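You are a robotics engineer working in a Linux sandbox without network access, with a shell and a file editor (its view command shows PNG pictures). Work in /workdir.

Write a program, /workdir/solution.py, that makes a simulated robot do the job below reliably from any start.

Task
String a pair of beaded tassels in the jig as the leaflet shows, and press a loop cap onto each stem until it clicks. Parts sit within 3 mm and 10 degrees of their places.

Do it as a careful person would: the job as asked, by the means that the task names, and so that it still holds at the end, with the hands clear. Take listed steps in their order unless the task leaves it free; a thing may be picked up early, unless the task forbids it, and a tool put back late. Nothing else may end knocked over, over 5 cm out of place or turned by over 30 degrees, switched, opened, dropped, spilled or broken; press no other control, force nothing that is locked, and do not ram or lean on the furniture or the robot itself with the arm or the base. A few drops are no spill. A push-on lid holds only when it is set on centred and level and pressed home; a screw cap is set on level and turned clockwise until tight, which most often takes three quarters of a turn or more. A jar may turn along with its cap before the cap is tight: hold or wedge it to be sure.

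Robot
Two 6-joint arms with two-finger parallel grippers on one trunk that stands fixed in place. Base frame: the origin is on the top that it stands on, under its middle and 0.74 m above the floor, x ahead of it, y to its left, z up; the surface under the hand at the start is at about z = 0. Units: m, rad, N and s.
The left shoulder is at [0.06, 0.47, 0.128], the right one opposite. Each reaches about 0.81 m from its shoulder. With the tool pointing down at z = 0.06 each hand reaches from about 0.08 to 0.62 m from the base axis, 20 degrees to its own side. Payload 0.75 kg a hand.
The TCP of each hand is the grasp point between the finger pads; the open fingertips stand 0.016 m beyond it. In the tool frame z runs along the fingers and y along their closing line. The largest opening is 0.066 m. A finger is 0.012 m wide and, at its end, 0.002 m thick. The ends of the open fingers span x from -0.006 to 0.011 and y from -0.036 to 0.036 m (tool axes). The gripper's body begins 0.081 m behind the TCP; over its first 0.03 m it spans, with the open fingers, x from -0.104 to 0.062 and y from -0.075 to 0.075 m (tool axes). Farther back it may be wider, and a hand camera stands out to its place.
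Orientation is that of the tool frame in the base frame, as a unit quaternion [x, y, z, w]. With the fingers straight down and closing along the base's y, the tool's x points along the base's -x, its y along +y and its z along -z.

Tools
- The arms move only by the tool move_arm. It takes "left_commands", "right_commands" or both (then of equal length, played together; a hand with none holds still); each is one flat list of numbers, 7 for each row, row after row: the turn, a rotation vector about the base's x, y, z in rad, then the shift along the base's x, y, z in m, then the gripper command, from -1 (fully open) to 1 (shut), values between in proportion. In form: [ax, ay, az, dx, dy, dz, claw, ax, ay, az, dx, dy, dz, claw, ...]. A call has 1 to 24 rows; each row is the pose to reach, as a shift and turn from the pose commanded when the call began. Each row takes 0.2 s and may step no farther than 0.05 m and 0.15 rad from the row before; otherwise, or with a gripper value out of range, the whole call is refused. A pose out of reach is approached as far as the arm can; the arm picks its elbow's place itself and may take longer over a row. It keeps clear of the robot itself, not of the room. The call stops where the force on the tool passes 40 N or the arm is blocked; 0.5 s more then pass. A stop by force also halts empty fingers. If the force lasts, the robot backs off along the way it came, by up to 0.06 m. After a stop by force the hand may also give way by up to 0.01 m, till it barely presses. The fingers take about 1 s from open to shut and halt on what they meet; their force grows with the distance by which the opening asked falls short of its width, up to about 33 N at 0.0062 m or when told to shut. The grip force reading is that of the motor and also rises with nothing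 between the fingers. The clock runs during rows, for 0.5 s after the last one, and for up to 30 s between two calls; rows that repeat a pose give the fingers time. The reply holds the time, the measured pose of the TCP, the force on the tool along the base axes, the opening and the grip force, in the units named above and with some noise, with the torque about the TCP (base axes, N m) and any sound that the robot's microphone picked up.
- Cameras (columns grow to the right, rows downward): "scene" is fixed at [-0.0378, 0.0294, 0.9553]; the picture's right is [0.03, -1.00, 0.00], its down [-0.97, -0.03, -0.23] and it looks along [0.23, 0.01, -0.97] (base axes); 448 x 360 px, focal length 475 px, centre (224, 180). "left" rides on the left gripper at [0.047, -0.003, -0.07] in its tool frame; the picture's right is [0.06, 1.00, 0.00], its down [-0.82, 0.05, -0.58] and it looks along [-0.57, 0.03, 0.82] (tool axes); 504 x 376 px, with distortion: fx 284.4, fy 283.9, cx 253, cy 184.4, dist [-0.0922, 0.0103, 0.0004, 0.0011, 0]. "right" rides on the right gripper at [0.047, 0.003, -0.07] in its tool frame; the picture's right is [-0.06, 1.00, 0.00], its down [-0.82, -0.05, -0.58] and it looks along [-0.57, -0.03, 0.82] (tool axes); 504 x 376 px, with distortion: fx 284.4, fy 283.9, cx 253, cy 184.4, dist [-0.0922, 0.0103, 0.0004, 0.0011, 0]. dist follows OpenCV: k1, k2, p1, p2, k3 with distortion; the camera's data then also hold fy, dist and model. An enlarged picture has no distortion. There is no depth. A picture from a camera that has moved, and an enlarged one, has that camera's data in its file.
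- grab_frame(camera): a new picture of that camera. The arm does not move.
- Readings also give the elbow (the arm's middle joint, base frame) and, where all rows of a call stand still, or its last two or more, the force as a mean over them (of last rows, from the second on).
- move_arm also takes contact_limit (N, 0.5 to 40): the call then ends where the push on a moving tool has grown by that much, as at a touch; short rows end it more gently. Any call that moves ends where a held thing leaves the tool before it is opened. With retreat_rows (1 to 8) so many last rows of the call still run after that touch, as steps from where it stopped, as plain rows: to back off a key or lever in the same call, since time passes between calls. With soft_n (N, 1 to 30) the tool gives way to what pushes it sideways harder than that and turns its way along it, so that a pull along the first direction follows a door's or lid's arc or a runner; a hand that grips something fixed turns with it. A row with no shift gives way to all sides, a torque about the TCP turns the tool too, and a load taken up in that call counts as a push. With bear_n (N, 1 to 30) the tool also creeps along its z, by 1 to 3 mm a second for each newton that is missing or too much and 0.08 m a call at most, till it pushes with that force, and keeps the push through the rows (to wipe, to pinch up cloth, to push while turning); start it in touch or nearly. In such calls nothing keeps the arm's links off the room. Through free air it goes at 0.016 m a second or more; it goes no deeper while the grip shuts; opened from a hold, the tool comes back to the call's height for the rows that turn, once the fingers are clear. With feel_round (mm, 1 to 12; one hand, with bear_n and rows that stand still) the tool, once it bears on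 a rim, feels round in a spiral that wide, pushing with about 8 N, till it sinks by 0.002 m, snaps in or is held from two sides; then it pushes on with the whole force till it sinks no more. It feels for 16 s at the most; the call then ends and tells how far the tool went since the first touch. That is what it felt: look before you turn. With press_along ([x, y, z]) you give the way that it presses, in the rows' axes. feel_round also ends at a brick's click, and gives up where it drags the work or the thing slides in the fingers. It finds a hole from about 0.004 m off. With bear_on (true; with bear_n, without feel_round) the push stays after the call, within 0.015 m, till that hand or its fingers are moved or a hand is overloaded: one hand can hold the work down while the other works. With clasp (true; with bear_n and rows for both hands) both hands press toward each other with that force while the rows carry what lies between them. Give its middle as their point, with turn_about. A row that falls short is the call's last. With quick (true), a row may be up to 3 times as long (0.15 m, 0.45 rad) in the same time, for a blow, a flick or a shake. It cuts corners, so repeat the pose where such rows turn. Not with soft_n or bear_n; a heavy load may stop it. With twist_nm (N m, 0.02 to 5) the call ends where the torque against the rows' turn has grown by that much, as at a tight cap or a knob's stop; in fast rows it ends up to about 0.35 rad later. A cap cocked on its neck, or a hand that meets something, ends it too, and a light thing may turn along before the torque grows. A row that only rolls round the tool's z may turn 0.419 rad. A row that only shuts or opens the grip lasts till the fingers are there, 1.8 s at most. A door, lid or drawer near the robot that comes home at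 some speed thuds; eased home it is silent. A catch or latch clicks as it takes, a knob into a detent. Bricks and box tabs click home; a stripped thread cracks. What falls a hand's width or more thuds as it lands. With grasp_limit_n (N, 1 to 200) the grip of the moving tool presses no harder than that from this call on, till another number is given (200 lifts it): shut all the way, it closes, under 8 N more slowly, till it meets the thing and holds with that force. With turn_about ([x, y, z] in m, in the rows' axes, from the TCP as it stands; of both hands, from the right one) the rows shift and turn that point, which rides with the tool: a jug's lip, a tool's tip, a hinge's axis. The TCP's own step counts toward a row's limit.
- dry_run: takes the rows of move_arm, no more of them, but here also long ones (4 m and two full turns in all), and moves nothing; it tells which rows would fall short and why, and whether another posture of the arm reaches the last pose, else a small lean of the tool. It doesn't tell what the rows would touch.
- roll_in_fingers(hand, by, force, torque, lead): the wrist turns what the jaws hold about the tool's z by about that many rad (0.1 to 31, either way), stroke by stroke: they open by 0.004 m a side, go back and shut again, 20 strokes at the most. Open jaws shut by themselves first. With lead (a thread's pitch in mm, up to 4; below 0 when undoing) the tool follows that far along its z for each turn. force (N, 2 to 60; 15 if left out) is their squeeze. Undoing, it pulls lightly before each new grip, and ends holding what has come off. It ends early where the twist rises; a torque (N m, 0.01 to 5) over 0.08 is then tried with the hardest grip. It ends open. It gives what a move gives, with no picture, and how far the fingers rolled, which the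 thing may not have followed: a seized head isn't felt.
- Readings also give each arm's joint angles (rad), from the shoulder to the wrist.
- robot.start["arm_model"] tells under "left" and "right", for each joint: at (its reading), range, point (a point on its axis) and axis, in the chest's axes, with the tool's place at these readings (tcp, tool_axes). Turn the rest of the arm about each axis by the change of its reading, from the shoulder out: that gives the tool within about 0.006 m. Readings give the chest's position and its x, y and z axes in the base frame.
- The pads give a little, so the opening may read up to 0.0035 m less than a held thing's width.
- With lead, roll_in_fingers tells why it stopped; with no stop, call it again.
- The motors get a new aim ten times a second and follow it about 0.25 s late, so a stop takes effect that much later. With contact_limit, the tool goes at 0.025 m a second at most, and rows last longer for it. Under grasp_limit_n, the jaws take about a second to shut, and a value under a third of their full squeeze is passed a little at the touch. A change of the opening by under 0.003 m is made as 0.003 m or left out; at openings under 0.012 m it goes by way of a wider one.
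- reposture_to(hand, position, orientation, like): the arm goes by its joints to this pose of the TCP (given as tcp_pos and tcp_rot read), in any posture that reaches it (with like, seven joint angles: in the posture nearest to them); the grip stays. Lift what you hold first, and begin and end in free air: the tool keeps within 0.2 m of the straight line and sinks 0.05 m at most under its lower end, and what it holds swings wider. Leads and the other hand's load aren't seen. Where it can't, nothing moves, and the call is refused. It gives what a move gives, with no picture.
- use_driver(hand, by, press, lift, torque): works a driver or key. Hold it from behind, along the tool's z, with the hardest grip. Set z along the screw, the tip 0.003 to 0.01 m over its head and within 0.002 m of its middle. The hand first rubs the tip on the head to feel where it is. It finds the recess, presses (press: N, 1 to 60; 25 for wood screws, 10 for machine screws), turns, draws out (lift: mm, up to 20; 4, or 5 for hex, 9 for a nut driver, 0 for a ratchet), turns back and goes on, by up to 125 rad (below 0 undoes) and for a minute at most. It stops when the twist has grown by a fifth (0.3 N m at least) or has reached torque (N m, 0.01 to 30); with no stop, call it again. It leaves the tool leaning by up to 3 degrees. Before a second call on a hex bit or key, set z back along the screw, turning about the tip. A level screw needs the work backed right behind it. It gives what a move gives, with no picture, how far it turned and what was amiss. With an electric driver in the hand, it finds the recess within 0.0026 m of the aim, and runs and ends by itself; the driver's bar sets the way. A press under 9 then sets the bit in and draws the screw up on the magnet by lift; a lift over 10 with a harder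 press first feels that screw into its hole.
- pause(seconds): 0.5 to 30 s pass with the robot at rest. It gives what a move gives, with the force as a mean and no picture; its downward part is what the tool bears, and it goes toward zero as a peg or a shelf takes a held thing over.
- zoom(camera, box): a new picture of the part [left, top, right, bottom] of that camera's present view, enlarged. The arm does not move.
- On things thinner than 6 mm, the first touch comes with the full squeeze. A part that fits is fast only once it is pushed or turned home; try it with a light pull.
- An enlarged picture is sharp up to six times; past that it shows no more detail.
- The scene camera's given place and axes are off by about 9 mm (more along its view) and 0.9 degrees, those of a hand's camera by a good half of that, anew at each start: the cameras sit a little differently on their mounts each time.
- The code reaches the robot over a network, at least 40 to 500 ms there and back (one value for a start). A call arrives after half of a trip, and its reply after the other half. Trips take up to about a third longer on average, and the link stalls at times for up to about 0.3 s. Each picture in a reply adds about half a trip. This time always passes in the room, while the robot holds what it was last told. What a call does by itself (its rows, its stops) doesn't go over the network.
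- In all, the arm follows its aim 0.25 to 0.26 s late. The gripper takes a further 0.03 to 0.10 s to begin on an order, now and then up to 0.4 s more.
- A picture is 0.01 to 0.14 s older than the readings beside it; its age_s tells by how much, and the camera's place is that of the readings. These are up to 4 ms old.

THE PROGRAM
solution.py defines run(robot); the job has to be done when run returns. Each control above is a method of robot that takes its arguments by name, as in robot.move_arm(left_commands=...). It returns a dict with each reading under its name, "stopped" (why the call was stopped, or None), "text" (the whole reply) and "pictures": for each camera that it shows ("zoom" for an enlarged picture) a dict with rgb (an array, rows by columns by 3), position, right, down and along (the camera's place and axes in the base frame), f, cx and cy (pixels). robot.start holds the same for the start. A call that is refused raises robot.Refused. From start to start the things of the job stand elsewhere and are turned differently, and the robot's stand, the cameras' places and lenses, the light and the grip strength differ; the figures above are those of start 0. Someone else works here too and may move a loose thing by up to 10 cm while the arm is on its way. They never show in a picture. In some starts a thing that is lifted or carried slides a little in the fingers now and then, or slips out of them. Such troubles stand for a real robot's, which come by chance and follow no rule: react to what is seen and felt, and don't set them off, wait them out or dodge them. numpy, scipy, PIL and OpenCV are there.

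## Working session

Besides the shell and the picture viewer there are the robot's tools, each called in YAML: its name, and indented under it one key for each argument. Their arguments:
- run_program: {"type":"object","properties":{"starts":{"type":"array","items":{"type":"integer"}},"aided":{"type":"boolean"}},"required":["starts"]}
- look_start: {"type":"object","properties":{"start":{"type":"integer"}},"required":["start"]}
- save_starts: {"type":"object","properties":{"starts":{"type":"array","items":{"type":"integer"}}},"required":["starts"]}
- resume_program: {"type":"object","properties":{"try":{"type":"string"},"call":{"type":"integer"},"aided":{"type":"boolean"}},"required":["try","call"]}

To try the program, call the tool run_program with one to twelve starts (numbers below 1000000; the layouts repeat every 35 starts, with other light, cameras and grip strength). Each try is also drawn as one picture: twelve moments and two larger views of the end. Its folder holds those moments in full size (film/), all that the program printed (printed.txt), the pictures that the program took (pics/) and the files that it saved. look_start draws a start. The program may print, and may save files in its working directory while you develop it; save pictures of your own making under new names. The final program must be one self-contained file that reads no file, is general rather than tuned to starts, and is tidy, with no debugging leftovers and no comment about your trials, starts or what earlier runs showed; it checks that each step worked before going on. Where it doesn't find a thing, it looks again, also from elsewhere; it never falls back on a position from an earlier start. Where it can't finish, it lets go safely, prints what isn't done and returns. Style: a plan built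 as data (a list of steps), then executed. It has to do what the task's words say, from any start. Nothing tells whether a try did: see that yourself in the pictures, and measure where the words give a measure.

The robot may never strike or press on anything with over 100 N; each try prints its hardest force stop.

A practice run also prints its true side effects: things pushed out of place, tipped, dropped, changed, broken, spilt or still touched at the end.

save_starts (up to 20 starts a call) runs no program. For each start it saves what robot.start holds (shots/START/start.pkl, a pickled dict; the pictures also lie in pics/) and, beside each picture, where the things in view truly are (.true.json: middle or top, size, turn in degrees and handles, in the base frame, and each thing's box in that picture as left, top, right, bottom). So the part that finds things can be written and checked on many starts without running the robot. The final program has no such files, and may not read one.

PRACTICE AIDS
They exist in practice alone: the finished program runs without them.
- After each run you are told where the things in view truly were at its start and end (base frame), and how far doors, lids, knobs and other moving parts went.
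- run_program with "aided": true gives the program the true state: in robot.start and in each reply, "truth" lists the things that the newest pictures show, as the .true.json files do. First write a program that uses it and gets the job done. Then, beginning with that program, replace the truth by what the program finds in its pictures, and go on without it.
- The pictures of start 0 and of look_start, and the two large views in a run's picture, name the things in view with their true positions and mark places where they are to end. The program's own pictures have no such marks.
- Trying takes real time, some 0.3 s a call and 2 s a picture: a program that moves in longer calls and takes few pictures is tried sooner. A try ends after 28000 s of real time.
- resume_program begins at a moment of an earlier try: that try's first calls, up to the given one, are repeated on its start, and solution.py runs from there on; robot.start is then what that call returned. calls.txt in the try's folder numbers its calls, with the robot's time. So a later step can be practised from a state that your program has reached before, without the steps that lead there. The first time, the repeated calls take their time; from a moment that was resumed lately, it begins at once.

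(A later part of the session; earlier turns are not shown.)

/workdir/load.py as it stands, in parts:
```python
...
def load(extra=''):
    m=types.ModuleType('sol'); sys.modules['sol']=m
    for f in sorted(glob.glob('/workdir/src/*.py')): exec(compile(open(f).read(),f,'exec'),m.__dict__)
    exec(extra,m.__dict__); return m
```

```bash
cd /workdir && cat src/a_base.py src/d_arm.py src/e_room.py && cat devlog.py full.py res.py
```

```text
"""Strings a pair of beaded tassels in the jig and presses a loop cap onto each stem."""
import contextlib
import copy
import itertools
from collections import namedtuple

import cv2
import numpy as np
from scipy import ndimage
from scipy.sparse.csgraph import dijkstra
from scipy.spatial.transform import Rotation

MM = 0.001
DEG = np.pi / 180
X, Y, UP = np.eye(3)
HANDS = ("left", "right")


class Trouble(Exception):
    """A step did not go as it should."""


class Halt(Trouble):
    """A move through free air did not get to its end."""


# What may cut a step short: a mishap in the room, or pictures in which there is nothing to reckon with.
MISHAPS = (Trouble, ArithmeticError, LookupError, ValueError, cv2.error)


# ---------------------------------------------------------------- geometry

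def norm(v):
    return np.sqrt(np.sum(np.square(v), axis=-1))


def unit(v):
    return np.asarray(v) / np.maximum(norm(v), 1e-12)[..., None]


def turn(vector):
    """Rotation matrix of a rotation vector, or a stack of them."""
    vector = np.asarray(vector, float)
    return Rotation.from_rotvec(vector.reshape(-1, 3)).as_matrix().reshape(vector.shape + (3,))


def turn_of(matrix):
    """Rotation vector of a rotation matrix."""
    return Rotation.from_matrix(matrix).as_rotvec()


def about(axis, angle):
    """Rotation matrices about the base's x (0), y (1) or z (2)."""
    i, j = (axis + 1) % 3, (axis + 2) % 3
    matrix = np.zeros(np.shape(angle) + (3, 3))
    matrix[..., axis, axis] = 1
    matrix[..., i, i] = matrix[..., j, j] = np.cos(angle)
    matrix[..., j, i] = np.sin(angle)
    matrix[..., i, j] = -matrix[..., j, i]
    return matrix


def swing(start, end):
    """The least rotation that takes one direction to another."""
    return turn(unit(np.cross(start, end) + 1e-9 * X) * angle_between(start, end)[..., None])


def angle_between(a, b):
    return np.arccos(np.clip(np.sum(unit(a) * unit(b), axis=-1), -1, 1))


def heading(angle):
    return np.stack([np.cos(angle), np.sin(angle), np.zeros_like(angle)], -1)


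def tool_axes(yaw, pitch=0.0, roll=0.0):
    """Fingers down, camera on the side away from yaw; a positive pitch lifts the camera's side."""
    return about(2, yaw) @ about(1, pitch) @ about(0, roll) @ np.diag([-1.0, 1, -1])


def grid(*ranges):
    """Every combination of the values, one a row."""
    return np.stack(np.meshgrid(*ranges, indexing="ij"), -1).reshape(-1, len(ranges))


# ---------------------------------------------------------------- arm control

WIDEST = 66 * MM
# How far each joint's aim has to lead before friction lets it follow.
FRICTION = np.array([2.5, 12, 6.5, 1.5, 3, 3]) / 1000
STIFFNESS = np.array([43, 265, 227, 10.4, 37, 10.4])
# An upward force on the hand, in N, that friction alone does not explain.
TOUCH = 8


class Arm:
    """Moves one arm by its joints and takes its camera's pictures."""

    def __init__(self, robot, hand):
        self.robot, self.hand = robot, hand
        self.side = 1 if hand == "left" else -1
        self.kinematics, self.clicks, self.snags = Kinematics(robot.start, hand), [], []
        self.read(robot.start)
        self.camera = View(robot.start["pictures"][hand], self.kinematics, self.opening)
        self.grey = table_colour(self.camera.rgb[self.camera.free(3 * MM) > 0][::37].astype(float))
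        self.distortion = robot.start["pictures"][hand]["dist"][0]
        self.aim, self.sag, self.slack = self.q.copy(), np.zeros(6), np.zeros(6)
        self.jaws, self.load = WIDEST, None

    def read(self, reply):
        """Takes in the readings, and notes where the hand is if a click was heard."""
        tool = Rotation.from_quat(reply[f"{self.hand}_tcp_rot"]).as_matrix()
        self.q = self.kinematics.read_posture(np.array(reply[f"{self.hand}_tcp_pos"]), tool)
        self.opening, self.support = reply[f"{self.hand}_opening"], reply[f"{self.hand}_contact_force"][2]
        if any(sound in str(reply.get("heard")) for sound in ("snap", "click")):
            self.clicks.append(self.pose().position)

    def pose(self):
        return Pose(*self.kinematics.chain(self.q)[:2])

    def is_holding(self):
        return self.load is not None and self.opening > max(self.load[0].width / 3, 0.6 * MM)

    def check_load(self):
        if self.load and not self.is_holding():
            raise Trouble(f"the {self.load[0].name} has left the fingers")

    def spheres(self):
        """Spheres, in the tool's axes, that cover the hand and what it holds."""
        if self.load:
            return np.vstack([hand_spheres(self.opening), load_spheres(*self.load)])
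        return hand_spheres(max(self.jaws, self.opening))

    def lead(self):
        return self.sag + FRICTION * self.slack

    def rows(self, route, pace=1.0):
        """Aims, row by row, that take the arm through the route's postures despite sag and friction."""
        posts, paces = [self.aim], []
        for here, goal in zip([self.q, *route], route):
            self.slack += (np.sign(goal - here) - self.slack) * np.minimum(np.abs(goal - here) / 0.002, 1)
            posts += [here + self.lead(), goal + self.lead()]
            paces += [1.0, pace]
        posts = np.array(posts)
        tcp, tool = self.kinematics.read_chain(np.linspace(posts[:-1], posts[1:], 7))[:2]
        shift, twist = norm(np.diff(tcp, axis=0)), norm(np.diff(tool, axis=0).reshape(6, -1, 9)) / np.sqrt(2)
        cost = np.max([shift.max(0) / 0.0078, twist.max(0) / 0.0235, np.abs(np.diff(posts, axis=0)).max(1) / 0.22], 0)
        cost = np.r_[0, np.cumsum(cost / paces + 1e-6)]
        count = int(np.ceil(cost[-1] + 0.5))
        marks = cost[-1] * np.minimum(np.arange(1, count + 2) / (count - 0.5), 1)
        return list(np.array([np.interp(marks, cost, joint) for joint in posts.T]).T)

    def commands(self, rows):
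        start, chain = self.kinematics.read_chain(self.aim), self.kinematics.read_chain(np.array(rows))
        claw = np.full(len(rows), np.clip(1 - 2 * self.jaws / WIDEST, -1, 1))
        return np.c_[turn_of(chain.tool @ start.tool.T), chain.tcp - start.tcp, claw].ravel().tolist()

    def line(self, goal):
        """Postures along the straight way from the present pose to another."""
        here = self.pose()
        shift, twist = goal.position - here.position, turn_of(goal.axes @ here.axes.T)
        count = 1 + int(max(norm(shift) / 0.012, norm(twist) / 0.1))
        shares = np.arange(1, count + 1)[:, None] / count
        return list(self.kinematics.posture(here.position + shares * shift, turn(shares * twist) @ here.axes))

    def follow(self, route, pace=1.0):
        """Goes through free air."""
        follow_together({self: route}, pace)

    def lift(self, height, pace=0.5):
        """Goes straight up, as far as the arm can."""
        with contextlib.suppress(Halt):
            self.follow(self.line(shifted(self.pose(), UP * height)), pace)

    def glide(self, goal, pace):
        """Goes straight to a pose, perhaps in touch with something; returns why it was halted, or None."""
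        return play({self: self.rows(self.line(goal), pace)})

    def settle(self, goal, point, tolerance, pace=0.25, tries=5):
        """Goes straight to a pose and mends it till a point of the tool is near enough to its place."""
        for _ in range(tries):
            self.follow(self.line(goal), pace)
            if norm(self.miss(goal, point) / tolerance) < 1 or self.support > 1.5 * TOUCH:
                break

    def miss(self, goal, point):
        here = self.pose()
        return here.position - goal.position + (here.axes - goal.axes) @ point

    def push(self, goal, point, force):
        """Bears with a force on something that holds a point of the tool at its place in a pose."""
        q = self.kinematics.posture(*goal)
        chain = self.kinematics.chain(q)
        pivots = np.array([self.kinematics.shoulder] * 2 + [chain.elbow] + [chain.wrist] * 3)
        give = np.cross(chain.axes, goal.position + goal.axes @ point - pivots) @ force / STIFFNESS
        aim = q + self.sag + give + FRICTION * np.tanh(give / 0.004)
        return play({self: list(np.linspace(self.aim, aim, 3)[1:])})

    def set_jaws(self, width, **options):
        self.jaws = width
        play({self: [self.aim]}, **options)

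    def sight(self, q):
        """The view that the camera would have in a posture."""
        view = copy.copy(self.camera)
        view.q, view.opening = q, self.opening
        view.place()
        return view

    def look(self):
        return View(self.robot.grab_frame(camera=self.hand)["pictures"][self.hand], self.kinematics, self.opening)

    def zoom(self, point, radius):
        """An enlarged view of a point's surroundings."""
        view, size = self.sight(self.q), np.array(self.camera.rgb.shape[1::-1])
        off = np.clip(view.pixels(point), 0, size) - view.centre
        middle = view.centre + off * (1 + self.distortion * np.sum(np.square(off / view.f)))
        span = size * np.clip(2 * radius * view.f / max(view.depth(point), MM) / size[1], 1 / 6, 0.9)
        corner = np.clip(middle - span / 2, 0, size - span)
        reply = self.robot.zoom(camera=self.hand, box=[int(v) for v in (*corner, *(corner + span))])
        return View(reply["pictures"]["zoom"], self.kinematics, self.opening)


def play(rows, **options):
    """Plays rows of aims on one arm or both; returns why they were halted, or None."""
    count = max(map(len, rows.values()))
    rows = {arm: own + [own[-1]] * (count - len(own)) for arm, own in rows.items()}
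    for first in range(0, count, 24):
        batch = {arm: own[first:first + 24] for arm, own in rows.items()}
        lists = {f"{arm.hand}_commands": arm.commands(own) for arm, own in batch.items()}
        robot = next(iter(rows)).robot
        try:
            reply = robot.move_arm(**lists, **options)
        except robot.Refused as refusal:
            raise Trouble(f"a move was refused: {refusal}") from refusal
        halt = reply["stopped"] or next((line for line in reply["text"].splitlines() if "out of reach" in line), None)
        for arm, own in batch.items():
            arm.read(reply)
            arm.aim = arm.q if halt else own[-1]
        if halt:
            return halt
    return None


def follow_together(routes, pace=1.0):
    """Takes one arm or both through free air, and learns their sag from where they come to rest."""
    halt = play({arm: arm.rows(route, pace) for arm, route in routes.items()})
    for arm, route in routes.items():
        arm.check_load()
        if halt:
            arm.snags.append(arm.q)
        else:
            arm.sag = arm.sag + (0.6 if len(route) == 1 and pace < 0.5 else 1) * (arm.aim - arm.q - arm.lead())
    if halt:
        raise Halt(f"a move was halted ({halt})")


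# ---------------------------------------------------------------- keeping clear

def finger_spheres():
    rows = []
    for back in (1, 5, 11, 19, 30, 46, 66, 82):
        radius = min(0.75 + 0.21 * back, 14)
        rows += [(x, radius, 15.8 - back, radius + 0.08 * back)
                 for x in np.linspace(-1 - 0.41 * back + radius, 8.7 + 0.3 * back - radius, 3)]
    return np.array(rows) * MM


# Spheres (x, y, z, radius) that cover the hand in the tool's axes, each with a margin.
FINGER_SPHERES = finger_spheres()
BODY_SPHERES = np.array([(x, y, -90, 22) for x in (-10, 10) for y in (-62, -32, 0, 32, 62)]
                        + [(53, 0, -86, 24), (36, 0, -104, 28), (-70, 0, -118, 34), (-102, 0, -118, 36)]
                        + [(0, 0, z, 52) for z in (-130, -165, -200)]) * MM
# Upright cylinders (x, y, radius, top): the robot's mast and the arms' feet.
ROBOT_COLUMNS = [(0.01, 0, 0.06, 1.0), (0.06, 0.47, 0.092, 0.2), (0.06, -0.47, 0.092, 0.2),
                 (0.06, 0.47, 0.11, 0.025), (0.06, -0.47, 0.11, 0.025)]
CLUTTER_HEIGHT = 40 * MM


def hand_spheres(opening):
    fingers = [(FINGER_SPHERES + [0, opening / 2, 0, 0]) * [1, side, 1, 1] for side in (-1, 1)]
    return np.vstack([*fingers, BODY_SPHERES])


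class Obstacles:
    """What an arm has to keep clear of at one moment."""

    def __init__(self, room, arm, columns):
        self.room, self.kinematics, self.snags = room, arm.kinematics, arm.snags
        self.boxes, self.columns = room.boxes(), np.array(columns, np.float32)

    def distance(self, points):
        x, y, z = np.moveaxis(points.astype(np.float32)[..., None], -2, 0)
        aside = np.hypot(x - self.columns[:, 0], y - self.columns[:, 1]) - self.columns[:, 2]
        above = z - self.columns[:, 3]
        least = (np.hypot(np.maximum(aside, 0), np.maximum(above, 0)) + np.minimum(np.maximum(aside, above), 0)).min(-1)
        clutter = np.hypot(self.room.overview.at(self.room.clutter, points), np.maximum(z[..., 0] - CLUTTER_HEIGHT, 0))
        return np.min([least, clutter, z[..., 0]] + [box_distance(box, points) for box in self.boxes], 0)

    def clearance(self, q, spheres):
        """For each posture, the least gap round the hand's spheres and the forearm; none near a snag."""
        chain = self.kinematics.chain(q)
        hand = chain.tcp[:, None] + spheres[:, :3] @ chain.tool.transpose(0, 2, 1)
        forearm = np.linspace(chain.wrist, chain.elbow, 6, axis=1)[:, 1:]
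        gaps = self.distance(np.concatenate([hand, forearm], 1)) - np.r_[spheres[:, 3], [0.055] * 5]
        return np.min([gaps.min(1)] + [0.06 * (norm(q - snag) - 0.3) for snag in self.snags], 0)

    def strain(self, q):
        """A cost that grows near the ends of the joints' useful ranges, and is endless beyond them."""
        lowest = np.maximum(self.kinematics.limits[:, 0] + 0.08, [-2, -9, 0.62, -9, 0.25, -9])
        spare = np.minimum(q - lowest, np.minimum(self.kinematics.limits[:, 1] - 0.06, [2, 9, 9, 9, 9, 9]) - q)
        return np.where(spare.min(-1) > 0, np.sum((0.12 / (np.abs(spare) + 0.04)) ** 2, -1), np.inf)

    def route(self, start, goal, spheres, margin=12 * MM):
        """Postures by which to reach a goal: the shortest clear way through some raised postures."""
        ends, chance = self.kinematics.chain(np.array([start, goal])), np.random.default_rng(0)
        posts = [np.array([start, goal])]
        between = start + np.linspace(0, 1, 5)[:, None] * (goal - start)
        for rise, stray in ((0.01, 0.03), (0.025, 0.08), (0.04, 0.2), (0.07, 0.2), (0.11, 0.2), (0.18, 0.2)):
            for strayed in (between, *between + stray * chance.normal(size=(4, 5, 6)) * [1, 1, 1, 1.5, 1.5, 2]):
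                chain = self.kinematics.chain(strayed)
                posts.append(self.kinematics.posture(chain.tcp + UP * rise, chain.tool))
        posts = np.vstack(posts)
        gaps = self.clearance(posts, spheres)

        def is_clear(q, gap):
            away = norm(self.kinematics.chain(q).tcp[:, None] - ends.tcp)
            return gap > np.minimum(margin, (gaps[:2] - MM + margin * away / 0.12).min(1))

        posts = posts[(np.arange(len(posts)) < 2) | np.isfinite(self.strain(posts)) & is_clear(posts, gaps)]
        tcp = self.kinematics.chain(posts).tcp
        lengths = np.hypot(norm(tcp[:, None] - tcp), 0.25 * norm(posts[:, None] - posts)) + 0.01
        checked = set()
        while True:
            before, path = dijkstra(lengths, indices=1, return_predecessors=True)[1], [0]
            while path[-1] > 1 or len(path) == 1:
                path.append(before[path[-1]])
            if path[-1] < 0:
                if margin > 4 * MM:
                    return self.route(start, goal, spheres, margin / 2)
                raise Trouble("there is no clear way")
            for a, b in set(zip(path, path[1:])) - checked:
                q = np.linspace(posts[a], posts[b], 2 + int(lengths[a, b] / 0.008))
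                checked.add((a, b))
                if not is_clear(q, self.clearance(q, spheres)).all():
                    lengths[a, b] = lengths[b, a] = np.inf
                    break
            else:
                return list(posts[path[1:]])
"""development only: prints and pictures"""
import sys,numpy as np,cv2,time,pickle
import sol; from sol import *
from viz import draw
np.set_printoptions(precision=1,suppress=True,linewidth=200)
ST={'n':0,'robot':None,'off':np.zeros(3),'t0':time.time()}
def out(*a):
    r=ST['robot']
    if 'f' not in ST: ST['f']=open('dev.txt','w')
    print(f'[{r.n} {r.clock:.0f}s {time.time()-ST["t0"]:.0f}r]',*a,file=ST['f'],flush=True)
def save(tag,im):
    ST['n']+=1; cv2.putText(im,f"{ST['n']} {tag}",(3,14),0,.45,(0,255,255),1,cv2.LINE_AA); cv2.imwrite(f"d{ST['n']:03d}_{tag.split()[0]}.jpg",im)
def near_truth(p,r=.03):
    T=ST['robot'].last.get('truth',[]); return [(t['name'].split()[-2][:5],*[int(round(v)) for v in (np.array(t['centre'])+ST['off']-p)*1e3],t['tilt']) for t in T if norm((np.array(t['centre'])+ST['off']-p)[:2])<r and 'jig' not in t['name']]
def name_of(sh): return next((k.name for k in KINDS.values() if k.shape is sh),'loop cap' if sh is LOOPED_CAP else 'socket' if sh is SOCKET else 'rod')
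def DEV(tag,*a):
    r=ST['robot']
    if tag in('examine','held','target'):
        sh,f,view,g=a[:4]; nm=name_of(sh)
        c=f.position+(f.axes[:,2]*.04 if sh is TASSEL and tag=='examine' else 0); rad=(.1 if tag=='examine' else .04) if sh is TASSEL else sh.extent+5*MM
        save(f'{tag} {nm} {f.score:.2f}',draw(sh,f,patch(view,c,rad),220))
        tilt=f'pitch {np.arctan2(f.axes[0,2],-f.axes[2,2])/DEG:.0f} roll {np.arcsin(f.axes[1,2])/DEG:.0f}' if tag=='held' else f'tilt {angle_between(f.axes[:,2],UP)/DEG:.0f}'
        out(tag,nm,f'#{ST["n"]} {f.score:.2f} at',f.position*1e3,'moved',(f.position-g.position)*1e3,f'turned {angle_between(f.axes[:,2],g.axes[:,2])/DEG:.0f}' if tag=='held' else '',tilt,*([near_truth(f.position,.012),{k.name[:5]:round(x.evidence) for k,x in a[4].fits.items()},len(a[4].views)] if tag=='examine' else []),f'loop {np.arctan2(f.axes[1,0],f.axes[0,0])/DEG%180:.0f}' if sh is LOOPED_CAP and tag=='target' else '',*a[5:])
        with open('views.pkl','ab') as fh:
            v=copy.copy(view); v.rgb=cv2.imencode('.png',view.rgb)[1]; pickle.dump((ST['n'],tag,nm,tuple(f),v,tuple(g),r.last.get('truth',[]),ST['off']),fh)
    elif tag=='stock':
        room=a[0]; j=[t for t in r.start.get('truth',[]) if 'jig' in t['name']]
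        if j: ST['off']=(room.jig.position-j[0]['centre'])*[1,1,0]
        out(tag,'jig',room.jig.position*1e3,f'yaw {np.arctan2(room.jig.axes[1,0],room.jig.axes[0,0])/DEG%180:.0f} off',ST['off']*1e3,' '.join(f'{p.kind.name[:5]}({p.pose.position[0]*1e3:.0f},{p.pose.position[1]*1e3:.0f}){p.surety:.1f}' for p in room.parts))
    elif tag=='pick':
        p,b=a; out(tag,p.kind.name,p.pose.position*1e3,f'known {p.known}',b.arm.hand,f'direct {b.direct} cost {b.cost:.1f}')
    elif tag=='grasp':
        arm,g=a; out(tag,'miss',arm.miss(g.tool,PAD_SPOTS[1])*1e3,f'cost {g.cost:.1f} jaws {g.jaws*1e3:.0f} tilt {angle_between(g.tool.axes[:,2],-UP)/DEG:.0f} pitch {np.arctan2(g.held.axes[0,2],-g.held.axes[2,2])/DEG:.0f} spot',g.held.position*1e3)
    elif tag=='shut':
        arm,=a; out(tag,f'opening {arm.opening*1e3:.1f} force',r.last[arm.hand+'_finger_force'],r.last['stopped'] or '')
    elif tag in('hover','down'):
        arm,g,e=a; out(tag,'miss',arm.miss(g,e)*1e3,'F',r.last[arm.hand+'_contact_force'],f'op {arm.opening*1e3:.1f}',r.last['stopped'] or '',r.last.get('heard',''))
    elif tag=='done':
        arm,stem=a; out(tag,near_truth(stem.socket*[1,1,0])[-3:])
    elif tag=='STEP':
        room,step=a; i=next(i for i,x in enumerate(PLAN) if x is step); out(tag,i,step.words,step.stem); dump(room,f'state{i}.pkl')
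    elif tag=='TROUBLE' and not isinstance(a[0],Trouble):
        import traceback; out(tag,*traceback.format_exception(a[0]))
    else: out(tag,*a)
    ST['troubles']=ST.get('troubles',0)+(tag=='TROUBLE')
    if ST['troubles']>ST.get('allowed',6) or time.time()-ST['t0']>ST.get('limit',9000): out('GUARD'); raise Guard()
class Guard(Exception): pass
def named(): return {'robot':ST['robot'],**KINDS}
def dump(room,f):
    N={id(v):k for k,v in named().items()}
    class P(pickle.Pickler):
        def persistent_id(s,o): return N.get(id(o))
    room.overview.layers=None; P(open(f,'wb')).dump((room,ST['off'],ST['robot'].n))
def restore(f):
    class U(pickle.Unpickler):
        def persistent_load(s,k): return named()[k]
    room,ST['off'],n=U(open(f,'rb')).load(); ST['robot'].n=n; ST['robot'].last=ST['robot'].start; return room
sol.DEV=DEV
from load import load
S=load(); import devlog,time
def main(robot):
    devlog.ST.update(robot=robot,n=0,t0=time.time(),troubles=0); devlog.ST.pop('f',None)
    try: S.run(robot)
    except devlog.Guard: print('GUARD')
from load import load
S=load(); import devlog,glob
def main(robot):
    run,i,j=open('/workdir/tmp/resume.txt').read().split(); devlog.ST['robot']=robot
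    room=devlog.restore(glob.glob(f'/workdir/runs/{run}*')[0]+f'/state{i}.pkl')
    try: print(S.execute(room,S.PLAN[int(i):int(j)]))
    except devlog.Guard: print('GUARD')
```

```bash
cd /workdir && ls shots | wc -l && python3 - <<'E'
import json,glob,os
rows={}
for d in glob.glob('shots/*'):
    s=int(os.path.basename(d)); 
    T={}
    for f in glob.glob(d+'/**/*.true.json',recursive=True):
        j=json.load(open(f))
        things=j if isinstance(j,list) else j.get('things',j)
        for t in things: T[t['name']]=t
    rows.setdefault(s%35,(s,T))
for k in sorted(rows):
    s,T=rows[k]
    print(k,s,[(n[:28],t.get('tilt'),round(t['centre'][2]*1e3)) for n,t in T.items() if t.get('tilt',0)>10 and 'leaf' not in n])
print(list(rows[0][1].items())[:4])
E
```

```text
35
0 0 [('brass loop cap', 90, 7)]
1 1 [('brass bell cap', 29, 13), ('green drum bead', 90, 10), ('pearl bead', 134, 8)]
2 2 [('stone spacer', 34, 8), ('brass loop cap', 90, 15)]
3 3 [('brass bell cap', 32, 13), ('stone spacer', 47, 9), ('pearl bead', 114, 8), ('brass loop cap', 90, 15)]
4 4 [('green drum bead', 180, 11), ('brass loop cap', 90, 15)]
5 5 [('brass loop cap', 90, 7)]
6 6 [('stone spacer', 44, 9), ('pearl bead', 180, 7), ('brass loop cap', 90, 15)]
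7 7 [('brass loop cap', 90, 6)]
8 8 [('green drum bead', 180, 11), ('brass loop cap', 90, 15)]
9 9 [('brass loop cap', 90, 15)]
10 10 [('stone spacer', 41, 9)]
11 11 []
12 12 [('green drum bead', 90, 10), ('pearl bead', 114, 8), ('brass loop cap', 90, 6)]
13 13 [('brass loop cap', 90, 15)]
14 14 [('pearl bead', 180, 7), ('brass loop cap', 90, 7)]
15 15 [('brass bell cap', 35, 13), ('green drum bead', 180, 11), ('pearl bead', 134, 8), ('brass loop cap', 90, 7)]
16 16 [('brass loop cap', 90, 7)]
17 17 [('green drum bead', 90, 10), ('brass loop cap', 67, 11)]
18 18 [('green drum bead', 90, 10), ('pearl bead', 180, 7), ('brass loop cap', 90, 7)]
19 19 [('stone spacer', 41, 9)]
20 20 [('stone spacer', 35, 8), ('brass loop cap', 90, 7)]
21 21 [('stone spacer', 44, 9), ('brass loop cap', 90, 7)]
22 22 [('green drum bead', 180, 11), ('brass loop cap', 90, 15)]
23 23 [('stone spacer', 47, 9), ('brass loop cap', 90, 15)]
24 24 [('brass loop cap', 123, 10)]
25 25 [('brass bell cap', 28, 12), ('brass loop cap', 125, 10)]
26 26 [('brass bell cap', 29, 13), ('pearl bead', 180, 7), ('brass loop cap', 63, 11)]
27 27 [('pearl bead', 134, 8)]
28 28 [('brass loop cap', 90, 15)]
29 29 [('brass bell cap', 26, 12), ('brass loop cap', 90, 15)]
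30 30 [('brass loop cap', 90, 15)]
31 31 [('brass bell cap', 29, 13), ('stone spacer', 47, 9), ('brass loop cap', 90, 15)]
32 32 [('brass loop cap', 90, 15)]
33 33 [('pearl bead', 82, 8), ('brass loop cap', 90, 7)]
34 34 [('green drum bead', 90, 10), ('brass loop cap', 90, 14)]
[('tassel jig', {'name': 'tassel jig', 'centre': [0.235, -0.016, 0.021], 'size': [0.17, 0.07, 0.042], 'yaw': -4.0, 'tilt': 0, 'foot_top_z': [0.0, 0.042], 'box': [-6, -13, 44, 11]}), ('pink tassel', {'name': 'pink tassel', 'centre': [0.309, -0.231, 0.09], 'size': [0.026, 0.026, 0.164], 'yaw': 90.0, 'tilt': 0, 'foot_top_z': [0.008, 0.172]}), ('brass bell cap', {'name': 'brass bell cap', 'centre': [0.253, -0.231, 0.016], 'size': [0.025, 0.025, 0.016], 'yaw': 90.0, 'tilt': 0, 'foot_top_z': [0.008, 0.024]}), ('pink silk ball', {'name': 'pink silk ball', 'centre': [0.231, -0.189, 0.02], 'size': [0.026, 0.026, 0.023], 'yaw': 3.0, 'tilt': 0, 'foot_top_z': [0.008, 0.031]})]
```

```bash
cd /workdir && python3 - <<'E'
import json,glob,os
rows={}
for d in glob.glob('shots/*'):
    s=int(os.path.basename(d)); 
    T={}
    for f in glob.glob(d+'/**/*.true.json',recursive=True):
        j=json.load(open(f))
        things=j if isinstance(j,list) else j.get('things',j)
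        for t in things: T[t['name'],tuple(t['centre'])]=t
    rows.setdefault(s%35,(s,T))
for k in sorted(rows):
    s,T=rows[k]
    print(k,len(T),[(n[0].split()[-2][:5],t.get('tilt'),round(t['centre'][2]*1e3)) for n,t in T.items() if t.get('tilt',0)>10 and 'leaf' not in n[0] and 'loop' not in n[0]])
E
ls pics start0/pics | head -30
```

```text
0 16 [('bell', 32, 13), ('silk', 180, 12), ('stone', 35, 8)]
1 16 [('stone', 35, 8), ('bell', 29, 13), ('drum', 90, 10), ('pearl', 134, 8)]
2 16 [('drum', 90, 10), ('stone', 34, 8)]
3 16 [('bell', 32, 13), ('stone', 47, 9), ('pearl', 114, 8)]
4 16 [('drum', 180, 11)]
5 16 []
6 16 [('drum', 90, 10), ('stone', 90, 9), ('stone', 44, 9), ('pearl', 180, 7)]
7 16 []
8 16 [('drum', 180, 11)]
9 16 [('silk', 180, 12)]
10 16 [('stone', 41, 9)]
11 16 [('stone', 43, 9), ('stone', 35, 8)]
12 16 [('drum', 90, 10), ('drum', 90, 10), ('pearl', 114, 8)]
13 16 []
14 16 [('silk', 180, 12), ('drum', 90, 10), ('pearl', 180, 7)]
15 16 [('stone', 34, 8), ('bell', 35, 13), ('drum', 180, 11), ('pearl', 134, 8)]
16 16 []
17 16 [('drum', 90, 10)]
18 16 [('drum', 90, 10), ('pearl', 180, 7)]
19 16 [('stone', 41, 9)]
20 16 [('stone', 90, 9), ('stone', 35, 8)]
21 16 [('stone', 90, 9), ('stone', 44, 9)]
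22 16 [('stone', 34, 8), ('drum', 90, 10), ('stone', 36, 8), ('drum', 180, 11)]
23 16 [('stone', 47, 9)]
24 16 []
25 16 [('stone', 90, 9), ('bell', 28, 12)]
26 16 [('silk', 180, 12), ('bell', 29, 13), ('pearl', 180, 7)]
27 16 [('drum', 90, 10), ('stone', 47, 9), ('pearl', 134, 8)]
28 16 []
29 16 [('bell', 26, 12)]
30 16 [('stone', 38, 9)]
31 16 [('stone', 43, 9), ('bell', 29, 13), ('stone', 47, 9)]
32 16 [('stone', 34, 8)]
33 16 [('pearl', 82, 8)]
34 16 [('stone', 41, 9), ('drum', 90, 10)]
pics:

start0/pics:
000_left.json
000_left.png
000_right.json
000_right.png
000_scene.json
000_scene.png
```

```bash
cd /workdir && ls -t tmp | head -100 | tr '\n' ' '; ls tmp | grep -i leaf; ls runs | tail -20 | tr '\n' ' '
```

```text
tflat.py balls.pkl m.png tends.py tilts.py tball.py e.py t67.py wedge.py mode.txt t69b.py resume.txt t69.py t65.py jm.py pins.py sl.py jig2.py jig.py stops.py t4.py t3.py t2.py v1.py t.py a.png okbad.pkl rep all.py near.pk o0.txt o1.txt 014_start19.pkl o.txt b.txt a.txt 010_start12.pkl 010_start11.pkl 010_start7.pkl 010_start5.pkl 008_start3.pkl 008_start22.pkl 009_start15.pkl 009_start1.pkl fits.pkl m2.png m1.png 023_start55 023_start57 023_start59 023_start63 023_start64 023_start65 023_start67 023_start68 023_start69 023_start79 024_start69 025_start69 026_start69 027_start69 028_start69 029_start69 030_start69 031_start69 032_start69 033_start69 
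```

```bash
cd /workdir && ls runs/001*/pics | head -40 | tr '\n' ' '; ls runs | head -8; ls *.png old/*.png 2>/dev/null | head
```

```text
010_start10
010_start11
010_start12
010_start4
010_start5
010_start6
010_start7
010_start9ls: cannot access 'runs/001*/pics': No such file or directory
```

```bash
cd /workdir && ls runs/023_start55 | head -20 | tr '\n' ' '; ls runs/023_start55/pics | head -40 | tr '\n' ' '; du -sh runs; df -h /workdir | tail -1; python3 - <<'E'
import cv2,glob,numpy as np
fs=sorted(glob.glob('/workdir/runs/023_start55/pics/*.png'))[:27]
ims=[cv2.resize(cv2.imread(f),(252,188)) for f in fs]
for im,f in zip(ims,fs): cv2.putText(im,f.split('/')[-1],(3,14),0,.45,(0,255,255),1)
while len(ims)%6: ims.append(ims[0]*0)
cv2.imwrite('/workdir/tmp/m.png',np.vstack([np.hstack(ims[i:i+6]) for i in range(0,len(ims),6)]))
E
```

```text
calls.txt d001_examine.jpg d002_held.jpg d003_target.jpg d004_target.jpg d005_held.jpg d006_held.jpg d007_held.jpg d008_target.jpg d009_examine.jpg d010_held.jpg d011_target.jpg d012_target.jpg d013_held.jpg d014_held.jpg d015_held.jpg d016_target.jpg d017_examine.jpg d018_examine.jpg d019_held.jpg 000_left.json 000_left.png 000_right.json 000_right.png 000_scene.json 000_scene.png 003_left.json 003_left.png 005_right.json 005_right.png 007_left.json 007_left.png 008_right.json 008_right.png 011_left.json 011_left.png 012_right.json 012_right.png 014_left.json 014_left.png 015_right.json 015_right.png 018_left.json 018_left.png 019_right.json 019_right.png 021_left.json 021_left.png 022_right.json 022_right.png 024_left.json 024_left.png 026_right.json 026_right.png 028_left.json 028_left.png 029_right.json 029_right.png 031_left.json 031_left.png 17G	runs
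/dev/vda        252G   18G   64G  22% /
```

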